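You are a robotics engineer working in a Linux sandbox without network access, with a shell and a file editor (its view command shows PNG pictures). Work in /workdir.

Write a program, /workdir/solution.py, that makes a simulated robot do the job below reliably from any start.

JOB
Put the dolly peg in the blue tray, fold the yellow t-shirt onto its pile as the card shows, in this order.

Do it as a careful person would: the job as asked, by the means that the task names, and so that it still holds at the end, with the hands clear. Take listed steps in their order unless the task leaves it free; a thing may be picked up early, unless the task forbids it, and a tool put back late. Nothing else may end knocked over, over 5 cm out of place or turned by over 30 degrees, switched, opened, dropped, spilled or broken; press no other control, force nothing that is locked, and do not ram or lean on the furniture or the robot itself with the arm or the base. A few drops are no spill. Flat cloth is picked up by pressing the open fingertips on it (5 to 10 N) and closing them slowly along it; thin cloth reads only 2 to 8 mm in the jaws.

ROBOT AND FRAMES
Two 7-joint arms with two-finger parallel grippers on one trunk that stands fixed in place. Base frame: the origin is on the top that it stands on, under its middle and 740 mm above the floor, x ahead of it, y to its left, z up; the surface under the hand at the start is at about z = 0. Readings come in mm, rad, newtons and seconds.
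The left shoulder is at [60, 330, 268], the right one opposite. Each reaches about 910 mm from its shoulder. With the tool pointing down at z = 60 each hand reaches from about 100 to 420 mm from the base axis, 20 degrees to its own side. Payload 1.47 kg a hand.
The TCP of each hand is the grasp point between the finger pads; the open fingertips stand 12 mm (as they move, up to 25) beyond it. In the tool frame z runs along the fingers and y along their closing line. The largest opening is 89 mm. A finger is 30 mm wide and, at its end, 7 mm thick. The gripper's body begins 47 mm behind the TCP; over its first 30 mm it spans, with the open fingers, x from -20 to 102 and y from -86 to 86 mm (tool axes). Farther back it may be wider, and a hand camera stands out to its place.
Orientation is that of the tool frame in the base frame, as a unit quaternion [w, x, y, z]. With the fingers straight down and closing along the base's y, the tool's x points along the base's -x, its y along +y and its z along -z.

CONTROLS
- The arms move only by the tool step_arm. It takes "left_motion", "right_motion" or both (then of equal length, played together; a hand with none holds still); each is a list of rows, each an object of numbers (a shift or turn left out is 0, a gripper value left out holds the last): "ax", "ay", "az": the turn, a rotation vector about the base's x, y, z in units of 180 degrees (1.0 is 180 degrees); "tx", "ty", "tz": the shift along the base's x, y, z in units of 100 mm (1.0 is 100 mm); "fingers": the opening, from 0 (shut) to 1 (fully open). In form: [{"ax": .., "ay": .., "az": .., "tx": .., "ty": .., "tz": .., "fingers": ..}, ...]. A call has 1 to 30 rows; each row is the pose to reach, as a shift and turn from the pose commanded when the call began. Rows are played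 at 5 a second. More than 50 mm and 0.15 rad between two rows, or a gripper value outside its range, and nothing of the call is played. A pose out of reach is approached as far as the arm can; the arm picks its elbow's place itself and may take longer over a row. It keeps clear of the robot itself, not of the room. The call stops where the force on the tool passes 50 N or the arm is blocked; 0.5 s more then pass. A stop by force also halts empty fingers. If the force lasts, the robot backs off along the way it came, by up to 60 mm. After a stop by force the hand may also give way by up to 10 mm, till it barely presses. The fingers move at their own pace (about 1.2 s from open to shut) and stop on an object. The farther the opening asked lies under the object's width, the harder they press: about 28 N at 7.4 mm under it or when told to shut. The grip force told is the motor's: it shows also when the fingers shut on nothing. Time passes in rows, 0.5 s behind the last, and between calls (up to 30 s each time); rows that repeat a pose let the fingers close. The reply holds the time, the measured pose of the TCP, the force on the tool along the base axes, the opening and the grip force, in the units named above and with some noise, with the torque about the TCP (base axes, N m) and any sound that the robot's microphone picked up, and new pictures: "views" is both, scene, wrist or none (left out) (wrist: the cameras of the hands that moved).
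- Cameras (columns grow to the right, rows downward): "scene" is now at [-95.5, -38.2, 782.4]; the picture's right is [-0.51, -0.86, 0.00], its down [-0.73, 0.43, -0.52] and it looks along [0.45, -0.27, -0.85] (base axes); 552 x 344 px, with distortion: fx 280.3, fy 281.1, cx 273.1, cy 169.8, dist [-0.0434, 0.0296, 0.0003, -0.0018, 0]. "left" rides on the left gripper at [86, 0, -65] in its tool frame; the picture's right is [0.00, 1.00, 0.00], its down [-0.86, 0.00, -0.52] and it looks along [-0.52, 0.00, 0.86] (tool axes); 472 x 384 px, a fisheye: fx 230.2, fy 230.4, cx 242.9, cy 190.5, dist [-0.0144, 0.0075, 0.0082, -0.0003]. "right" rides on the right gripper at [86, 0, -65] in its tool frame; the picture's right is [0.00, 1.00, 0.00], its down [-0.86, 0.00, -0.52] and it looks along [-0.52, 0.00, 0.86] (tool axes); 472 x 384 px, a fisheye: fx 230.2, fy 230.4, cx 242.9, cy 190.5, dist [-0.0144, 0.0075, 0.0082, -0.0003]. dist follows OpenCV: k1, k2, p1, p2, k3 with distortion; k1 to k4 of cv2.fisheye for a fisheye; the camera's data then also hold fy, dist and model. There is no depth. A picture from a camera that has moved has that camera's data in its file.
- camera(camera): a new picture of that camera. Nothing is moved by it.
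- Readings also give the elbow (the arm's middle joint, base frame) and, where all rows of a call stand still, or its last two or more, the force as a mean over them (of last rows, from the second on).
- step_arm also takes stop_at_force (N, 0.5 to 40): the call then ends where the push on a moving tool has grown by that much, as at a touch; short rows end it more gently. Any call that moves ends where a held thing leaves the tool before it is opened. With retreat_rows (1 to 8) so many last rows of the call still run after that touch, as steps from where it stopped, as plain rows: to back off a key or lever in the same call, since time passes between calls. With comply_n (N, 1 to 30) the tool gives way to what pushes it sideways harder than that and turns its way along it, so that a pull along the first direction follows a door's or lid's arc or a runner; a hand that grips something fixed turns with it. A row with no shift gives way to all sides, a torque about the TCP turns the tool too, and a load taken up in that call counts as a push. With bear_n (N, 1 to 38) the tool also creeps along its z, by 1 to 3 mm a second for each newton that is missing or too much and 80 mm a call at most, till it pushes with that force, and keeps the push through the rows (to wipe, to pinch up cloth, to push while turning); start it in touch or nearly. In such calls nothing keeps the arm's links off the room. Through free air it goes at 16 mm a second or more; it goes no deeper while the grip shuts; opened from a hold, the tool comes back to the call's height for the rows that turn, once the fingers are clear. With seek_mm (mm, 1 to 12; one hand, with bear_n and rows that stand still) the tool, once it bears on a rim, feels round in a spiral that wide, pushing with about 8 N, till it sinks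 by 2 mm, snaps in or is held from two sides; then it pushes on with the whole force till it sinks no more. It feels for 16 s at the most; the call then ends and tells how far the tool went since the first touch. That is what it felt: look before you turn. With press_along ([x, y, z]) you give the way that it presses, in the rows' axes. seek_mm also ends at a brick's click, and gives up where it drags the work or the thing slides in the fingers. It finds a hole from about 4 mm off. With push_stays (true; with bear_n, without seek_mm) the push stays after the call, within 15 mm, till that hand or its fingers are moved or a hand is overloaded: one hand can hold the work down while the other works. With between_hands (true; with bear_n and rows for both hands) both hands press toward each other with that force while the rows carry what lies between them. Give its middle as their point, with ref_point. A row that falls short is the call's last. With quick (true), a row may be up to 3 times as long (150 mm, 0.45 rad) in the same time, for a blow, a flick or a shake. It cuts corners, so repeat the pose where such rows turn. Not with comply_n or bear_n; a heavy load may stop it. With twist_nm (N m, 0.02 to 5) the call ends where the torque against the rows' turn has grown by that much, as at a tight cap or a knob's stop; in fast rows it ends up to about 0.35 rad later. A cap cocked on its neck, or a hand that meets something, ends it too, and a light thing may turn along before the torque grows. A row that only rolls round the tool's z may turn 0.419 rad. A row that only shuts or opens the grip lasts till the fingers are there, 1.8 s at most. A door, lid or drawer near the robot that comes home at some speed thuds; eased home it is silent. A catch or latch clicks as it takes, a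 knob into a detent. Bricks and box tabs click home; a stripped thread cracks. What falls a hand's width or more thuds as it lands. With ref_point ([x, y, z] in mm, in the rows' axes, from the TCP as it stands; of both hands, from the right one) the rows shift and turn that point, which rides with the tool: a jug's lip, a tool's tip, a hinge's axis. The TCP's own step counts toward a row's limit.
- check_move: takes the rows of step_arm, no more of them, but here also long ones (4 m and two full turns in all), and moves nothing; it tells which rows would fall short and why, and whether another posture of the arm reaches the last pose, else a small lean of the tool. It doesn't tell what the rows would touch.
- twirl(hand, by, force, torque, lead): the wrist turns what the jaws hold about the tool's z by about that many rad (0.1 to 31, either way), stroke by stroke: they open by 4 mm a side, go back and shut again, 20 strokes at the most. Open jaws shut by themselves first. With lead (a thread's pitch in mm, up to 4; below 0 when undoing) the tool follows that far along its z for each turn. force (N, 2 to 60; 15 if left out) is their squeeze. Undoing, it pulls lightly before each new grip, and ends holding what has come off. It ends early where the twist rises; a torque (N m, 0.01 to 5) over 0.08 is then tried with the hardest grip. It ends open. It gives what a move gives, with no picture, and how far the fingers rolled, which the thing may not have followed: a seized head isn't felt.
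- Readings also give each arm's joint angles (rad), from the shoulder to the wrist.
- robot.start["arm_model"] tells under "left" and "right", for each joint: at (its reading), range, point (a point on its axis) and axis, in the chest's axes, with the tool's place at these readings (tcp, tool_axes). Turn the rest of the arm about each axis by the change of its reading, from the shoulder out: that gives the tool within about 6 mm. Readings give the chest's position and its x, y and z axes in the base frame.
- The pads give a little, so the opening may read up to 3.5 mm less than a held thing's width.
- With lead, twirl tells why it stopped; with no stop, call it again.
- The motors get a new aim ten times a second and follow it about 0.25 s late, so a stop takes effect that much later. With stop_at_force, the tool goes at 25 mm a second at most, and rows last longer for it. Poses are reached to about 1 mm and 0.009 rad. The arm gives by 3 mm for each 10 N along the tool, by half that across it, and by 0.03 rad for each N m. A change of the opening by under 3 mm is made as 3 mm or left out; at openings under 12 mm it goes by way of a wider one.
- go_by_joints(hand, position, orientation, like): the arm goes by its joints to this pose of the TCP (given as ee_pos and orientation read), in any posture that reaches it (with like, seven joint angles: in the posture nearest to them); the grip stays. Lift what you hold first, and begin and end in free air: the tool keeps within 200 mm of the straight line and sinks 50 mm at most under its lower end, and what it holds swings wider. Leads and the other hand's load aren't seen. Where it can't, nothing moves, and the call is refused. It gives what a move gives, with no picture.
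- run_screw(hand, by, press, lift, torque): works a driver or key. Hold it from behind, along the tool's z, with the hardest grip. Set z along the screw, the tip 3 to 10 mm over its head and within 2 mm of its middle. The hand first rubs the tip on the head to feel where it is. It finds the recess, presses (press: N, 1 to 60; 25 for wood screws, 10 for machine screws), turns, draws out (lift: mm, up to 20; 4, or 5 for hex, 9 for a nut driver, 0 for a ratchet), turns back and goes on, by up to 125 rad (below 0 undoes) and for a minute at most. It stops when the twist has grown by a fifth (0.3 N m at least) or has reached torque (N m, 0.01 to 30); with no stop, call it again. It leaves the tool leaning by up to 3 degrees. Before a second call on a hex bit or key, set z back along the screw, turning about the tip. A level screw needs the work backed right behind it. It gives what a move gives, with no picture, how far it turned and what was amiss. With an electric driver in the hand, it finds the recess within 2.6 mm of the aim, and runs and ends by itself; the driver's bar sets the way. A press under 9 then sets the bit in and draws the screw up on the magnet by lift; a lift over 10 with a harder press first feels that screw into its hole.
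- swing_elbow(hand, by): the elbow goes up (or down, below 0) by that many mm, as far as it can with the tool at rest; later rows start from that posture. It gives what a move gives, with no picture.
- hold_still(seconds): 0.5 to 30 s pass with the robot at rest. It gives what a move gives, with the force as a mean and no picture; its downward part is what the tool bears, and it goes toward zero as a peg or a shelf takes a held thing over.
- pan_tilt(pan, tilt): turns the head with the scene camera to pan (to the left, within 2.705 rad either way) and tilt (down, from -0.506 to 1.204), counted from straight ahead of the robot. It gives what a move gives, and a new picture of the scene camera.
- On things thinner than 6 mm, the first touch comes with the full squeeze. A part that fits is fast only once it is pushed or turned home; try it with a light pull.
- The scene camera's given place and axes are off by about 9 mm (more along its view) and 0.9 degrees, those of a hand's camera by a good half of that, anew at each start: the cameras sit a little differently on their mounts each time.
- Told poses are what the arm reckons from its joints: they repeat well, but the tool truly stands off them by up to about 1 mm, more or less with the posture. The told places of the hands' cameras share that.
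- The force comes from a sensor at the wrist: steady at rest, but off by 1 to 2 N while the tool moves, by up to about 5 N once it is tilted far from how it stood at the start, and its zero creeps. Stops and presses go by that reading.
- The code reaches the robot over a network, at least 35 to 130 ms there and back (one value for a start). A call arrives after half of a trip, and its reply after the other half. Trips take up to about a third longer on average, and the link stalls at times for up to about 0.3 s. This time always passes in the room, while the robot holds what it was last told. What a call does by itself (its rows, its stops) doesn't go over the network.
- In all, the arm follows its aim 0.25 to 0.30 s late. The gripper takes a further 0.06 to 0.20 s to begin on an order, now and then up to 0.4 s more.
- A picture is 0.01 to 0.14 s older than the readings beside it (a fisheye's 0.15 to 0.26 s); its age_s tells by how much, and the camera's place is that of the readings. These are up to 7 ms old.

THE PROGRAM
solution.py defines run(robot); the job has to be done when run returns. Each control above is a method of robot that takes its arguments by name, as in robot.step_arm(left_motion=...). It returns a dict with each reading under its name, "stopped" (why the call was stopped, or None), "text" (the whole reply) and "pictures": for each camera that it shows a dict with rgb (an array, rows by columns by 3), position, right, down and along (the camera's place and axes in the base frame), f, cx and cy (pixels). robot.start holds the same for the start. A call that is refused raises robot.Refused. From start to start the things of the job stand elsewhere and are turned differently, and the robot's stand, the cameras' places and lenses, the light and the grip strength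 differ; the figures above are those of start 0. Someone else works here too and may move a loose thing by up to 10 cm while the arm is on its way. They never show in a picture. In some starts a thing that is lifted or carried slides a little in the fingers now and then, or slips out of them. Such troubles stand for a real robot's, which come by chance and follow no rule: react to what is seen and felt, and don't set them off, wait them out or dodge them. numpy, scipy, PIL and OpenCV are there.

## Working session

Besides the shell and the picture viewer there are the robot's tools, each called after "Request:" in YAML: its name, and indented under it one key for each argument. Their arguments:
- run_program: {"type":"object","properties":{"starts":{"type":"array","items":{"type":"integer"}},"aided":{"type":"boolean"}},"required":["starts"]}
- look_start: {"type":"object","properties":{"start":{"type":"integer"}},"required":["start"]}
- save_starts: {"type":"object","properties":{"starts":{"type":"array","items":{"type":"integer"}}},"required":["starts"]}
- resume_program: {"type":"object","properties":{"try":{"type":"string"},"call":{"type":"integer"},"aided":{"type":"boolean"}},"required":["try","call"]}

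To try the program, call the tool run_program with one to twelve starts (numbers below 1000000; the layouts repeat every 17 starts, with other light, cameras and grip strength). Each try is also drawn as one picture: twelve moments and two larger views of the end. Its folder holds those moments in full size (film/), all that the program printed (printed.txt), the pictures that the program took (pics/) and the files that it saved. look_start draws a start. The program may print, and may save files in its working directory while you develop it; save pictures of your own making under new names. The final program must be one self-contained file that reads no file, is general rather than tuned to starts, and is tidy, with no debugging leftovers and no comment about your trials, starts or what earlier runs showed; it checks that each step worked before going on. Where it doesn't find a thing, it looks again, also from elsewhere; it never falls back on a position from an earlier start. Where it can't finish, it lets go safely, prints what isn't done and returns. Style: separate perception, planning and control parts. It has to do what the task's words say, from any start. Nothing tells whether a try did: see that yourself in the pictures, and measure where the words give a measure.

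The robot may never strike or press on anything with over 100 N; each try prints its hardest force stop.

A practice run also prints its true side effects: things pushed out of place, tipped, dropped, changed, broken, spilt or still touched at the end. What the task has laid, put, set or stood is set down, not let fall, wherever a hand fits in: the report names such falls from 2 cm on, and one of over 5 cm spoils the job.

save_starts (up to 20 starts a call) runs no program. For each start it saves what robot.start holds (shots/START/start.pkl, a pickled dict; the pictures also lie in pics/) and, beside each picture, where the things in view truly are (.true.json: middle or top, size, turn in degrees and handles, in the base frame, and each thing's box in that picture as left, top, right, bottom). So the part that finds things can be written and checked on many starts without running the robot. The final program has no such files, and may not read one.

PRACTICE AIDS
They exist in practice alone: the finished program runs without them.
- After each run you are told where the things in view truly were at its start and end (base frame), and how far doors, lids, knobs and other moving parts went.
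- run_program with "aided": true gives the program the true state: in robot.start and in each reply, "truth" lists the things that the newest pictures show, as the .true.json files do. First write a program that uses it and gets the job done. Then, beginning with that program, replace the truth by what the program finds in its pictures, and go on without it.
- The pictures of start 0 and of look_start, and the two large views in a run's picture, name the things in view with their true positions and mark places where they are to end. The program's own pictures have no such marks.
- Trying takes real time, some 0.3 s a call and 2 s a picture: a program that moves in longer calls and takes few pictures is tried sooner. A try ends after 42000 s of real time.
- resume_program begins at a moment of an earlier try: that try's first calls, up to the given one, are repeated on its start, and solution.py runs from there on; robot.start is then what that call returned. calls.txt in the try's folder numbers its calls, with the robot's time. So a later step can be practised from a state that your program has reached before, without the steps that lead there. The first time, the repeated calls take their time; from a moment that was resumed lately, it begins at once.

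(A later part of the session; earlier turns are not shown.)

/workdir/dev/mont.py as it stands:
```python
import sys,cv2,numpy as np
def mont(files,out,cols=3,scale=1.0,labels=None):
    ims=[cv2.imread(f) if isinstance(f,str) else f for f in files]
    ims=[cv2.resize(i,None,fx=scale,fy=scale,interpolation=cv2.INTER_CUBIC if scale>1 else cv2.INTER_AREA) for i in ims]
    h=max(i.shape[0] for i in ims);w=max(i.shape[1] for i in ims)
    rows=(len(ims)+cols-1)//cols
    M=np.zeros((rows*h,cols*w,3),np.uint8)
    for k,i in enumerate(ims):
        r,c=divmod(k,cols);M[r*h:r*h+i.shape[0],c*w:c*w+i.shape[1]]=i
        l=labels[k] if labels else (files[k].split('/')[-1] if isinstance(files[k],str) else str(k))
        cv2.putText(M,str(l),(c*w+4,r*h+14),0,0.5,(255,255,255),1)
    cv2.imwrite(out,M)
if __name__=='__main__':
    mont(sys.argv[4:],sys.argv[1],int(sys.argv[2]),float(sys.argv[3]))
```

```bash
cd /workdir; ls; ls dev; ls runs | tail -30; cat dev/base.py dev/kin.py dev/tb.py dev/prim.py
```

```text
__pycache__
dev
pics
runs
shots
solution.py
start0
base.py
cam.py
e1.py
e2.py
e3.py
e4.py
e5.py
ids.py
kin.py
load.txt
m1.png
m2.png
mk.sh
mont.py
pics.py
prim.py
quiet.py
t.py
tb.py
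viz.py
002_start1
003_start0
004_start0
005_start0
006_start0
006_start2
007_start0
007_start12
007_start2
007_start3
007_start4
007_start7
007_start8
007_start9
008_start0
008_start1
008_start12
008_start13
008_start2
008_start3
008_start4
008_start5
008_start6
008_start7
008_start8
008_start9
import math, time, pickle
import numpy as np, cv2
from scipy.spatial.transform import Rotation as Rot, Slerp

def quat_rot(q):
    return Rot.from_quat([q[1], q[2], q[3], q[0]])

def down(yaw, tilt=0.0, toward=0.0):
    """Tool pointing down, its -x toward yaw; then leaned so the fingers point toward `toward`."""
    r = Rot.from_euler('z', yaw, degrees=True) * Rot.from_euler('y', 180, degrees=True)
    t = math.radians(toward)
    return Rot.from_rotvec(math.radians(tilt) * np.array([math.sin(t), -math.cos(t), 0])) * r

class Ctl:
    def __init__(s, robot):
        s.robot = robot
        s.r = robot.start
        s.pos, s.rot, s.grip = {}, {}, {}
        for h in ('left', 'right'):
            s.sync(h)
            s.grip[h] = None
        s.n = 0
    def sync(s, h):
        s.pos[h] = np.array(s.r[h + '_ee_pos'], float)
        s.rot[h] = quat_rot(s.r[h + '_orientation'])
    def play(s, paths, views=None, **kw):
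        """paths: hand -> list of (pos, rot, fingers) rows"""
        n = len(next(iter(paths.values())))
        for i in range(0, n, 30):
            a = {}
            for h, p in paths.items():
                rows = []
                for pos, rot, g in p[i:i + 30]:
                    d = (np.asarray(pos) - s.pos[h]) / 100
                    v = (rot * s.rot[h].inv()).as_rotvec() / math.pi
                    row = dict(tx=float(d[0]), ty=float(d[1]), tz=float(d[2]), ax=float(v[0]), ay=float(v[1]), az=float(v[2]))
                    if g is not None: row['fingers'] = float(g)
                    rows.append(row)
                a[h + '_motion'] = rows
            if views and i + 30 >= n: a['views'] = views
            s.r = s.robot.step_arm(**a, **kw)
            for h, p in paths.items():
                pos, rot, g = p[i:i + 30][-1]
                s.pos[h], s.rot[h] = np.array(pos, float), rot
                err = np.linalg.norm(np.array(s.r[h + '_ee_pos']) - pos)
                if s.r['stopped'] or 'bear_n' in kw or err > 8:
                    if not kw: print('  !!', h, 'err %.1f' % err, s.r['stopped'])
                    s.sync(h)
            if s.r['stopped']: break
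        return s.r
    def lines(s, way, step=40, turn=0.13):
        """way: hand -> list of (pos, rot, fingers) waypoints, same count per hand"""
        cur = {h: (s.pos[h], s.rot[h]) for h in way}
        out = {h: [] for h in way}
        for k in range(len(next(iter(way.values())))):
            n = 1; tg = {}
            for h in way:
                w = way[h][k]
                p = cur[h][0] if w[0] is None else np.array(w[0], float)
                r = cur[h][1] if len(w) < 2 or w[1] is None else w[1]
                g = w[2] if len(w) > 2 else None
                tg[h] = (p, r, g)
                n = max(n, math.ceil(np.linalg.norm(p - cur[h][0]) / step), math.ceil((r * cur[h][1].inv()).magnitude() / turn))
            for h in way:
                p, r, g = tg[h]
                v = (r * cur[h][1].inv()).as_rotvec()
                for i in range(1, n + 1):
                    out[h].append((cur[h][0] + (p - cur[h][0]) * i / n, Rot.from_rotvec(v * i / n) * cur[h][1], g))
                cur[h] = (p, r)
        return out
    def go(s, left=None, right=None, step=40, turn=0.13, **kw):
        way = {h: (w if isinstance(w, list) else [w]) for h, w in (('left', left), ('right', right)) if w is not None}
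        return s.play(s.lines(way, step, turn), **kw)
    def snap(s, cam, name=None):
        r = s.robot.camera(camera=cam)
        p = r['pictures'][cam]
        if name:
            pickle.dump(dict(p, truth=r.get('truth')), open(name + '.pkl', 'wb'))
        return p
    def show(s, tag=''):
        r = s.r
        print(tag, 't=%.1f' % r['time'], 'stop:', r['stopped'])
        for h in ('left', 'right'):
            print('   ', h, r[h + '_ee_pos'], 'F', r[h + '_force'], 'w', r[h + '_width'], 'gf', r[h + '_gripper_force'], 'q', r[h + '_joint angles'])
class Arm:
    """Forward and inverse kinematics from the arm model of the start reading."""
    def __init__(s, start, hand):
        m = start['arm_model'][hand]
        s.at = np.array(m['at']); s.range = np.array(m['range'])
        s.point = np.array(m['point']) + np.array(start['chest position'])
        s.axis = np.array(m['axis']); s.axis /= np.linalg.norm(s.axis, axis=1)[:, None]
        s.tcp = np.array(m['tcp']) + np.array(start['chest position'])
        s.R0 = Rot.from_matrix(np.array(m['tool_axes']).T).as_matrix()
        s.K = [np.array([[0, -a[2], a[1]], [a[2], 0, -a[0]], [-a[1], a[0], 0]]) for a in s.axis]
    def fk(s, q):
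        R = np.eye(3); t = np.zeros(3); P = []; A = []
        for i in range(7):
            P.append(R @ s.point[i] + t); A.append(R @ s.axis[i])
            d = q[i] - s.at[i]; K = s.K[i]
            Ri = np.eye(3) + math.sin(d) * K + (1 - math.cos(d)) * K @ K
            t = t + R @ (s.point[i] - Ri @ s.point[i]); R = R @ Ri
        return R @ s.tcp + t, R @ s.R0, np.array(P), np.array(A)
    def ik(s, pos, rot, q0, rest=None, it=60):
        q = np.array(q0, float); Rg = rot.as_matrix()
        for k in range(it):
            p, R, P, A = s.fk(q)
            e = np.r_[(pos - p) / 300, Rot.from_matrix(Rg @ R.T).as_rotvec()]
            J = np.vstack([np.cross(A, p - P).T / 300, A.T])
            Ji = J.T @ np.linalg.inv(J @ J.T + 1e-4 * np.eye(6))
            dq = Ji @ e
            if rest is not None and k < it - 10:
                dq += 0.3 * (np.eye(7) - Ji @ J) @ rest(q)
            elif np.abs(e).max() < 1e-4: break
            dq *= min(1, 0.3 / max(np.abs(dq).max(), 1e-9))
            q = np.clip(q + dq, s.range[:, 0], s.range[:, 1])
        p, R, P, A = s.fk(q)
        return q, np.linalg.norm(pos - p), Rot.from_matrix(Rg @ R.T).magnitude()
def upright(q):
    g = np.zeros(7); g[2] = -q[2]; return g
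S = math.sqrt(.5)
def T(X, Y, z):
    return np.array([(Y + X) * S, (Y - X) * S, z])
def toT(p):
    p = np.asarray(p, float)
    return np.stack([(p[..., 0] - p[..., 1]) * S, (p[..., 0] + p[..., 1]) * S, p[..., 2]], -1)
def D(yaw, tilt=0, toward=0):
    return down(yaw - 45, tilt, toward - 45)
def jump(c, A, h, pos, rot, q0=None):
    q0 = np.array(c.r[h + '_joint angles']) if q0 is None else q0
    best = None
    for d in (0, 2.5, -2.5):
        qq = q0.copy(); qq[6] = np.clip(qq[6] + d, -3, 3)
        q, e, er = A.ik(np.array(pos, float), rot, qq, upright)
        sc = e + 100 * er + abs(q[2])
        if best is None or sc < best[0] - 0.01: best = (sc, q)
    x = rot.as_quat()
    c.r = c.robot.go_by_joints(hand=h, position=[float(v) for v in pos], orientation=[float(x[i]) for i in (3, 0, 1, 2)], like=[float(v) for v in best[1]])
    c.sync(h)
def st(c, tag, hands=('left', 'right')):
    r = c.r
    print(tag, 't=%.1f' % r['time'], r['stopped'] or '', ' | '.join('%s %s F%s w%.1f g%.0f' % (h[0], np.round(toT(r[h + '_ee_pos']), 1), r[h + '_force'], r[h + '_width'], r[h + '_gripper_force']) for h in hands))
def hold(c, hands, n, g=None):
    return {h: [(c.pos[h], c.rot[h], g if not isinstance(g, (list, np.ndarray)) else g[i]) for i in range(n)] for h in hands}
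SH = {'left': np.array([-190.9, 275.8, 268]), 'right': np.array([275.8, -190.9, 268])}
def lean(h, p, yaw, tilt=0, toward=0, lim=625):
    """pose at table point p; extra outward lean so that the wrist is within reach"""
    p = np.array(p, float); d = p - SH[h]; a = math.degrees(math.atan2(d[1], d[0]))
    r0 = D(yaw, tilt, toward)
    for t in range(0, 70):
        aa = math.radians(a - 45)
        r = Rot.from_rotvec(math.radians(t) * np.array([math.sin(aa), -math.cos(aa), 0])) * r0
        z = toT(r.apply([0, 0, 1.]))
        w = p - 247 * z - SH[h]
        n = w - z * (w @ z); n /= np.linalg.norm(n)
        if np.linalg.norm(w - 76 * n) < lim: break
    return T(*p), r
T0 = time.time()
def st(c, tag, hands=('left', 'right')):
    r = c.r
    print(tag, 't=%.1f real=%.0f' % (r['time'], time.time() - T0), r['stopped'] or '', ' | '.join('%s %s F%s w%.1f e%s' % (h[0], np.round(toT(r[h + '_ee_pos'])).astype(int), r[h + '_force'], r[h + '_width'], np.round(toT(r[h + '_elbow'])).astype(int)) for h in hands), flush=True)
    for l in r['text'].split('\n'):
        if 'reach' in l or 'short' in l: print('     ', l)
def pinch(c, hands, w0, f=7):
    c.play(hold(c, hands, 4), bear_n=f, press_along=[0, 0, -1])
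    st(c, 'bear')
    c.play(hold(c, hands, 3, [w0 / 2, 0, 0]), bear_n=f, press_along=[0, 0, -1])
    st(c, 'closed')
def shirt(r):
    for t in r.get('truth', []):
        if t['name'] == 'yellow t-shirt':
            print('   shirt', np.round(toT(t['own_corners'] + [t['neck']])).astype(int).tolist(), 'top', t['top_z'], 'open', t['lies_open'])
            return toT(t['own_corners'] + [t['neck']])
def look(c, cam):
    r = c.robot.camera(camera=cam); shirt(r); return r
def U(deg):
    return np.array([math.cos(math.radians(deg)), math.sin(math.radians(deg)), 0])
UP = np.array([0, 0, 1.])
def tip(h, g, yaw, tilt=0, toward=0, fingers=None, lim=632):
    """pose with the fingertips' lowest point at table point g"""
    g = np.array(g, float); d = g - SH[h]; a = math.atan2(d[1], d[0]) - math.pi / 4
    r0 = D(yaw, tilt, toward)
    for t in range(0, 70):
        r = Rot.from_rotvec(math.radians(t) * np.array([math.sin(a), -math.cos(a), 0])) * r0
        z = toT(r.apply([0, 0, 1.])); x = toT(r.apply([1., 0, 0])); y = toT(r.apply([0, 1., 0]))
        p = g - 24 * z + UP * (15 * abs(x[2]) + 7 * abs(y[2]))
        w = p - 247 * z - SH[h]
        n = w - z * (w @ z); n /= np.linalg.norm(n)
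        if np.linalg.norm(w - 76 * n) < lim: break
    return T(*p), r, fingers
def pinch(c, poses, w0, f=7):
    """poses: hand -> pose at the cloth; w0: hand -> opening mm"""
    c.go(**{h: [(p[0] + UP * 45, p[1], w0[h] / 89), (p[0] + UP * 5,)] for h, p in poses.items()}, step=45, turn=.14)
    rows = {}
    for h in poses:
        g = [w0[h] / 89] * 5 + list(np.linspace(w0[h] / 89, 0, 7)[1:]) + [0] * 3
        rows[h] = [(c.pos[h] + np.array([0.3, 0.3, 0]) * (i % 2) * (i > 4), c.rot[h], x) for i, x in enumerate(g)]
    c.play(rows, bear_n=f, press_along=[0, 0, -1])
    st(c, 'pinched', poses)
def release(c, away, w=30):
    rows = {}
    for h, v in away.items():
        v = T(*v)
        rows[h] = [(c.pos[h] + v * k + UP * z, c.rot[h], w / 89) for k, z in ((.02, .3), (.05, .6), (.1, 1), (.4, 3), (.8, 10), (1, 30), (1, 60))]
    c.play(rows)
def survey(c, name, at, yaw=270, z=320, left=None):
    c.go(right=tip('right', (at[0], at[1], z), yaw, fingers=1), **({'left': left} if left else {}), step=48, turn=.145)
    c.robot.hold_still(seconds=0.5)
    r = c.robot.camera(camera='right')
    pickle.dump(dict(r['pictures']['right'], truth=r.get('truth')), open(name + '.pkl', 'wb'))
    st(c, name, [])
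    return shirt(r)
def thing(r, name):
    return [t for t in r['truth'] if t['name'] == name]
def do_peg(c, R):
    c.go(left=lean('left', (250, 380, 280), 90), right=lean('right', (600, 100, 290), 90), step=48, turn=.145)
    jump(c, R, 'right', *lean('right', (720, 150, 250), 160))
    r = c.robot.camera(camera='right')
    peg = thing(r, 'dolly peg')[0]; pile = max(thing(r, 'folded yellow t-shirt'), key=lambda t: t['centre'][2])
    tray = thing(c.robot.start, 'blue tray')[0]
    p = toT(peg['centre']); yaw = (peg['yaw'] + 45 - 60) % 180 + 60
    c.go(right=[tip('right', p + UP * 60, yaw, fingers=.55), tip('right', (p[0], p[1], 3), yaw)], step=45)
    c.play(hold(c, ['right'], 1, 0))
    t = toT(tray['centre']); ty = (tray['yaw'] + 45 + 90 - 130) % 180 + 130
    c.go(right=[tip('right', p + UP * 70, yaw), tip('right', (t[0], t[1], 70), ty), tip('right', (t[0], t[1], 9), ty)], step=45)
    st(c, 'peg', ['right'])
    c.play(hold(c, ['right'], 1, .4))
    c.go(right=[tip('right', (t[0], t[1], 100), ty), tip('right', (520, 100, 150), 200)], step=45)
    return t, toT(pile['centre']), pile['yaw'] + 45 + 90
```

```bash
cd /workdir; cat dev/e5.py; cat dev/e4.py; cat dev/viz.py dev/cam.py dev/quiet.py
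```

```text
# g, theta, phi, open, sweep, height, crosswise
V = [(16, 6, 40, 14, 45, 6, 0), (16, 6, 0, 14, 45, 6, 0), (24, 6, 40, 14, 50, 6, 0), (24, 6, 0, 14, 50, 6, 0),
     (24, 6, 20, 14, 50, 9, 0), (24, 6, 20, 30, 60, 6, 0), (16, 6, 20, 30, 60, 9, 0), (12, 8, 20, 14, 40, 6, 0),
     (20, 6, 40, 24, 50, 6, 1), (20, 6, 0, 24, 50, 8, 1), (16, 0, 20, 14, 45, 20, 0)]
STARTS = [0, 7, 8, 12, 13, 2, 3, 4, 5, 6, 9]
def dry(robot, c, R, L):
    log = []
    def run_path(way):
        rows = c.lines(way, 30, 0.1)
        n = len(next(iter(rows.values())))
        for i in range(0, n, 3):
            part = {h: p[i:i + 3] for h, p in rows.items()}
            q0 = {h: c.r[h + '_joint angles'] for h in part}
            c.play(part)
            log.append({h: (q0[h], [(p[0], p[1].as_quat()) for p in part[h]], c.r[h + '_joint angles'], c.r['text']) for h in part})
            if c.r['stopped']: return
    c.go(left=lean('left', (250, 380, 280), 90), right=lean('right', (600, 100, 290), 90))
    for yaw0, pts in ((180, [(700, 150, 150, 180), (400, 250, 120, 180), (700, 100, 300, 180), (600, 200, 150, 260), (600, 200, 150, 130), (600, 200, 150, 180)]),
                      (270, [(540, -40, 100, 270), (520, 40, 230, 280), (620, 250, 350, 320), (690, 400, 340, 350), (690, 100, 120, 350), (690, 0, 100, 350)]),
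                      (100, [(330, 150, 100, 110), (250, 170, 150, 110), (350, 150, 250, 110), (560, 150, 100, 110)])):
        jump(c, R, 'right', *lean('right', (600, 150, 200), yaw0))
        run_path({'right': [lean('right', p[:3], p[3]) for p in pts]})
    c.go(right=lean('right', (700, 100, 250), 110))
    jump(c, L, 'left', *lean('left', (430, 300, 150), 180))
    run_path({'left': [lean('left', p[:3], p[3]) for p in [(600, 300, 100, 180), (470, 340, 220, 190), (330, 420, 340, 260), (310, 130, 100, 270), (310, 20, 100, 270), (310, 250, 100, 180), (200, 330, 150, 180)]]})
    pickle.dump(log, open('ik.pkl', 'wb'))
def edge_pinch(c, spots):
    poses, w0 = {}, {}
    for h, (edge, out, g, th, yaw) in spots.items():
        w = g + 6; w0[h] = w
        p = tip(h, np.array(edge) + U(out) * (6 - w / 2) + UP * (1 + w / 2 * math.sin(math.radians(th))), yaw, th, out + 180)
        poses[h] = p
    pinch(c, poses, w0)
def fold(c, spots, r, phi, op, sweep, ht, name):
    way = {}; rows = {}
    for h, (g, move, yaw) in spots.items():
        way[h] = [tip(h, np.array(g) + U(move) * r * (1 - math.cos(math.radians(ph))) + UP * (0.75 * r * math.sin(math.radians(ph)) + ht * ph / 180), yaw, phi * max(0, ph - 30) / 150, move + 180) for ph in (25, 55, 90, 125, 155, 180)]
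    c.go(**way, step=25); st(c, 'folded')
    for h in spots: c.snap(h, name + '_held_' + h)
    for h, (g, move, yaw) in spots.items():
        v = T(*U(move)); lift = (op / 2) * math.sin(math.radians(phi))
        rows[h] = [(c.pos[h] + v * d + UP * (z + lift * k), c.rot[h], op / 89) for d, z, k in ((.5, 0, .3), (1, 0, .6), (3, 0, 1), (sweep * .25, 0, 1), (sweep * .5, 0, 1), (sweep * .75, 0, 1), (sweep, 2, 1), (sweep + 5, 25, 1), (sweep + 5, 70, 1))]
    c.play(rows)
def run(robot):
    c = Ctl(robot)
    R = Arm(robot.start, 'right'); L = Arm(robot.start, 'left')
    sid = start_id(robot)
    if sid == 1: return dry(robot, c, R, L)
    g, th, phi, op, sweep, ht, cross = v = V[STARTS.index(sid)]
    print(v)
    k = shirt(robot.start); cx = (k[0, 0] + k[1, 0]) / 2
    c.go(left=lean('left', (250, 380, 280), 90), right=lean('right', (600, 100, 290), 90), step=48, turn=.145)
    yl, yr = (270, 270) if cross else (180, 180)
    jump(c, L, 'left', *lean('left', (cx - 150, 300, 100), yl))
    jump(c, R, 'right', *lean('right', (cx + 150, 300, 100), yr))
    if cross:
        edge_pinch(c, {'left': ((cx - 165, 302, 0), 180, g, th, yl), 'right': ((cx + 165, 302, 0), 0, g, th, yr)})
    else:
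        edge_pinch(c, {'left': ((cx - 152, 316, 0), 90, g, th, yl), 'right': ((cx + 152, 316, 0), 90, g, th, yr)})
    for h in ('left', 'right'): c.snap(h, 'hem_pinch_' + h)
    here = {h: toT(c.pos[h] + c.rot[h].apply([0, 0, 24.])) * [1, 1, 0] for h in ('left', 'right')}
    fold(c, {'left': (here['left'], -90, yl), 'right': (here['right'], -90, yr)}, 62, phi, op, sweep, ht, 'hem')
    c.go(left=tip('left', (cx - 170, 300, 150), yl, fingers=.6), right=tip('right', (cx + 130, 260, 150), yr, fingers=.6), step=48)
    robot.hold_still(seconds=.5)
    for h in ('left', 'right'): c.snap(h, 'hem_done_' + h)
    shirt(robot.camera(camera='scene'))
    # sleeve tip
    out = -16 if not cross else -60
    yaw = 270 + out
    jump(c, R, 'right', *lean('right', (cx + 240, -10, 100), yaw))
    e = (cx + 254, -20, 0) if not cross else (cx + 238, -30, 0)
    edge_pinch(c, {'right': (e, out, g + 4, th, yaw)})
    c.snap('right', 'slv_pinch')
    here = toT(c.pos['right'] + c.rot['right'].apply([0, 0, 24.])) * [1, 1, 0]
    fold(c, {'right': (here, 160, yaw)}, 62, phi, op, sweep, ht, 'slv')
    c.go(right=tip('right', (cx + 150, 0, 150), yaw, fingers=.6), step=48)
    robot.hold_still(seconds=.5)
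    c.snap('right', 'slv_done'); shirt(robot.camera(camera='scene'))
VAR = {0: ('R', 1), 2: ('R', 2), 3: ('R', 1), 7: ('R', 2), 4: ('S', 1), 8: ('S', 2), 9: ('R', 1), 12: ('S', 1)}
def run(robot):
    c = Ctl(robot)
    R = Arm(robot.start, 'right'); L = Arm(robot.start, 'left')
    kind, nh = VAR[start_id(robot)]
    k = shirt(robot.start); cx = (k[0, 0] + k[1, 0]) / 2
    tray, pile, pd = do_peg(c, R)
    print(kind, nh, 'pile', pile, pd)
    XH = 295 if cx < 470 else 320
    H = 88
    jump(c, L, 'left', *lean('left', (430, 300, 150), 180))
    jump(c, R, 'right', *lean('right', (cx + 150, 0, 150), 270))
    sL, aL = (105, 12) if kind == 'R' else (146, 12)
    sR, aR = (H, 398) if kind == 'R' else (232, 325)
    tl = max(0, (cx + sL - 510) / 4.3)
    pinch(c, {'left': tip('left', (cx + sL, 315 - aL, 4), 180, tl, 0, lim=645), 'right': tip('right', (cx + sR, 315 - aR, 4), 270)}, {'left': 34, 'right': 30})
    sep = aR - aL - 6
    dh = sR - sL if kind == 'S' else 0
    def pair(X, Y, z, ang, dz=dh, ds=0, tr=0):
        p = np.array([X, Y, z], float)
        return tip('left', p, 270 + ang, tl, ang + 90), tip('right', p + sep * U(ang) + ds * U(ang + 90) + UP * dz, 360 + ang, tr, ang + 90)
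    def go(keys, step=35):
        ks = [pair(*q) for q in keys]
        c.go(left=[q[0] for q in ks], right=[q[1] for q in ks], step=step)
        st(c, 'key')
    if kind == 'R':
        go([(cx + sL - 15, 305, 40, -90), (470, 340, 200, -80), (370, 410, 340, -40), (XH + 14, 420, 330, -2)], step=40)
        look(c, 'scene')
        go([(XH + 12, 300, 200, 0), (XH + 12, 130, 70, 0, 0, -10, 15), (XH + 12, 50, 25, 0, 0, -20, 30), (XH + 12, 20, 8, 0, -3, -22, 30)], step=30)
        look(c, 'scene')
        release(c, {'left': (0, 0, 0), 'right': (0, -15, 0)})
    else:
        go([(cx + sL - 20, 300, 30, -90, dh * .7, dh * .7), (480, 310, 210, -80), (400, 380, 370, -45), (XH + 20, 430, 350, -2)], step=40)
        look(c, 'scene')
        go([(XH + 12, 330, 230, 0), (XH + 12, 170, 80, 0), (XH + 12, 40, 30, 0, dh * .6, -dh * .8), (XH + 12, -10, 50, 0, dh * .9, -dh * .5)], step=28)
        k = shirt(robot.camera(camera='scene'))
        yl = k[1, 1] - 166 - H + (sL - H) - 6; yr = k[4, 1] - H + (sR - H) - 8
        go([(XH + 12, yl - 45, 50, 0), (XH + 12, yl, 8, 0, 3, yr - yl)], step=22)
        release(c, {'left': (0, 0, 0), 'right': (0, 0, 0)})
    k = survey(c, 'v1', (530, 150), left=tip('left', (200, 330, 150), 180, fingers=.4))
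    # second side
    hem, slv, neck = k[1], k[2], k[4]
    ang = 0
    for i in range(5):
        mid = hem - 166 * U(ang + 90); v = neck - mid; ang = math.degrees(math.atan2(v[1], v[0]))
    ax, lat = U(ang), U(ang + 90); mid[2] = 0
    print('axis', ang, mid)
    gl = hem + 18 * ax - 13 * lat; gr = slv - 24 * ax - 14 * lat
    gl[2] = gr[2] = 4
    pinch(c, {'left': tip('left', gl, 180 + ang), 'right': tip('right', gr, 180 + ang)}, {'left': 32, 'right': 32})
    way = {'left': [], 'right': []}
    for h, g in (('left', gl), ('right', gr)):
        r = (g - mid) @ lat - H - 3
        for ph in (25, 55, 90, 125, 155, 180):
            a = math.radians(ph)
            way[h].append(tip(h, g - lat * r * (1 - math.cos(a)) + UP * (0.75 * r * math.sin(a) + (6 if h == 'left' else 10) * ph / 180), 180 + ang, 40 * max(0, ph - 30) / 150, ang + 90))
    c.go(**way, step=25); st(c, 'side2')
    release(c, {'left': -lat * 22, 'right': -lat * 22})
    k = survey(c, 'v2', (530, 100), left=tip('left', (200, 330, 150), 230, fingers=.4))
    # hem
    neck = k[4]; neck[2] = 0
    mid = mid + ax * ((k[0] + k[1]) / 2 - mid) @ np.outer(ax, ax) * 0
    Ln = (neck - mid) @ ax
    back = 0 if nh == 1 else 170
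    way = {}
    grips = {'right': (0, 270)} if nh == 1 else {'left': (62, 270), 'right': (-55, 100)}
    if nh == 2:
        c.go(right=tip('right', (480, 20, 150), 110), step=48, turn=.145)
    else:
        c.go(right=tip('right', (450, 90, 100), 270), step=48, turn=.145)
    gp = {h: mid + 13 * ax + s * lat + UP * 6 for h, (s, y) in grips.items()}
    tlt = {'left': 20, 'right': 0}
    pinch(c, {h: tip(h, gp[h], grips[h][1] + ang, tlt[h], ang - 90) for h in grips}, {h: 36 for h in grips})
    end = Ln - 30 - 13
    if nh == 1:
        prof = [(15, 35, 0), (90, 120, 5), (200, 165, 15), (310, 110, 28), (end - 20, 40, 38), (end, 10, 40)]
    else:
        prof = [(5, 40, 0), (0, 150, 0), (-15, 270, 0), (20, 215, 0), (130, 125, 0), (end - back - 20, 40, 0), (end - back, 10, 0)]
    for h in grips:
        way[h] = [tip(h, gp[h] + ax * d + UP * z, grips[h][1] + ang, *((t, ang + 180) if nh == 1 else (tlt[h], ang - 90))) for d, z, t in prof]
    c.go(**way, step=30); st(c, 'hem')
    look(c, 'scene')
    release(c, {h: ax * 22 for h in grips})
    if nh == 2:
        c.go(left=tip('left', (200, 330, 150), 230, fingers=.4), step=48)
    k = survey(c, 'v3', (640 - back, 100), yaw=200 if nh == 1 else 160)
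    # carry
    neck = k[4]; hemm = (k[0] + k[1]) / 2
    a_out = max(neck @ ax, hemm @ ax) + 2; a_in = min(neck @ ax, hemm @ ax) - 28
    w = float(np.clip(a_out - a_in, 30, 70))
    g = neck + ax * (a_out - w / 2 - neck @ ax); g[2] = 10
    c.go(right=tip('right', g + UP * 100, 90 + ang), step=48, turn=.145)
    pinch(c, {'right': tip('right', g, 90 + ang)}, {'right': w})
    d = U(pd); yaw = (pd - 90) % 360
    pf = pile - 114 * d; pf[2] = 42
    c.go(right=[tip('right', g - 15 * ax + UP * 40, 90 + ang), tip('right', g - 90 * ax + UP * 160, 90 + ang), tip('right', g - 120 * ax + UP * 260, 100 + ang), tip('right', pf - 30 * d + UP * 225, yaw)], step=30)
    st(c, 'hang'); look(c, 'scene')
    c.go(right=[tip('right', pf + d * a + UP * z, yaw, t, pd + 180) for a, z, t in ((-10, 195, 0), (70, 140, 10), (140, 75, 20), (190, 25, 25), (205, 8, 25))], step=22)
    st(c, 'laid'); look(c, 'scene')
    release(c, {'right': d * 20}, w=34)
    survey(c, 'v4', pile, yaw=160, z=230)
    look(c, 'scene')
import glob,json,os,sys
exec(open('/workdir/dev/base.py').read()); exec(open('/workdir/dev/kin.py').read()); exec(open('/workdir/dev/cam.py').read())
from mont import mont
np.set_printoptions(precision=2,suppress=True,linewidth=200)
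S=math.sqrt(.5)
def xy(u,v): return np.array([(u+v)*S,(u-v)*S])
def uv(p): p=np.asarray(p); return np.array([(p[...,0]+p[...,1])*S,(p[...,0]-p[...,1])*S]).T
def load(f):
    if f.endswith('.pkl'): return pickle.load(open(f,'rb'))
    c=json.load(open(f[:-4]+'.json')); c['rgb']=cv2.imread(f)[:,:,::-1].copy(); return c
def ortho(cam,z=3,U=(-400,420),V=(50,1150),res=1.0,grid=True):
    # image: columns = v, rows = -u
    vs=np.arange(V[0],V[1],res); us=np.arange(U[1],U[0],-res)
    vv,uu=np.meshgrid(vs,us)
    P=np.stack([(uu+vv)*S,(uu-vv)*S,np.full_like(uu,z)],-1)
    px,ok=project(cam,P)
    im=cv2.remap(cam['rgb'][:,:,::-1].copy(),px[...,0].astype('f4'),px[...,1].astype('f4'),cv2.INTER_CUBIC); im[~ok]=0
    if grid:
        o=im.copy()
        for v in range(-500,1500,50):
            x=int(round((v-V[0])/res)); cv2.line(o,(x,0),(x,o.shape[0]),(255,255,255) if v%100==0 else (160,160,160),1)
        for u in range(-500,1500,50):
            y=int(round((U[1]-u)/res)); cv2.line(o,(0,y),(o.shape[1],y),(255,255,255) if u%100==0 else (160,160,160),1)
        im=cv2.addWeighted(im,.75,o,.25,0)
        for v in range(-500,1500,100): cv2.putText(im,str(v),(int((v-V[0])/res)+2,im.shape[0]-4),0,.4,(255,255,255),1)
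        for u in range(-500,1500,100): cv2.putText(im,str(u),(2,int((U[1]-u)/res)-2),0,.4,(255,255,255),1)
    return im
def project(cam, pts):
    """Base-frame points -> pixel coordinates and a flag for 'in the picture'."""
    d = np.asarray(pts, float) - np.asarray(cam['position'])
    x, y, z = d @ np.asarray(cam['right']), d @ np.asarray(cam['down']), d @ np.asarray(cam['along'])
    k = cam['dist']
    if cam['model'] == 'fisheye':
        r = np.hypot(x, y) + 1e-9
        t = np.arctan2(r, z); t2 = t * t
        s = t * (1 + t2 * (k[0] + t2 * (k[1] + t2 * (k[2] + t2 * k[3])))) / r
        a, b, ok = x * s, y * s, t < 1.03
    else:
        zz = np.maximum(z, 1e-3); x, y = x / zz, y / zz
        r2 = x * x + y * y
        s = 1 + r2 * (k[0] + r2 * (k[1] + r2 * k[4]))
        a = x * s + 2 * k[2] * x * y + k[3] * (r2 + 2 * x * x)
        b = y * s + k[2] * (r2 + 2 * y * y) + 2 * k[3] * x * y
        ok = (z > 0) & (r2 < 3)
    u, v = cam['f'] * a + cam['cx'], cam['fy'] * b + cam['cy']
    h, w = cam['rgb'].shape[:2]
    return np.stack([u, v], -1), ok & (u >= 0) & (u <= w - 1) & (v >= 0) & (v <= h - 1)
import builtins
_LOG = open('log.txt', 'w')
def print(*a, **k):
    k.pop('flush', None); builtins.print(*a, file=_LOG, flush=True, **k)
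```

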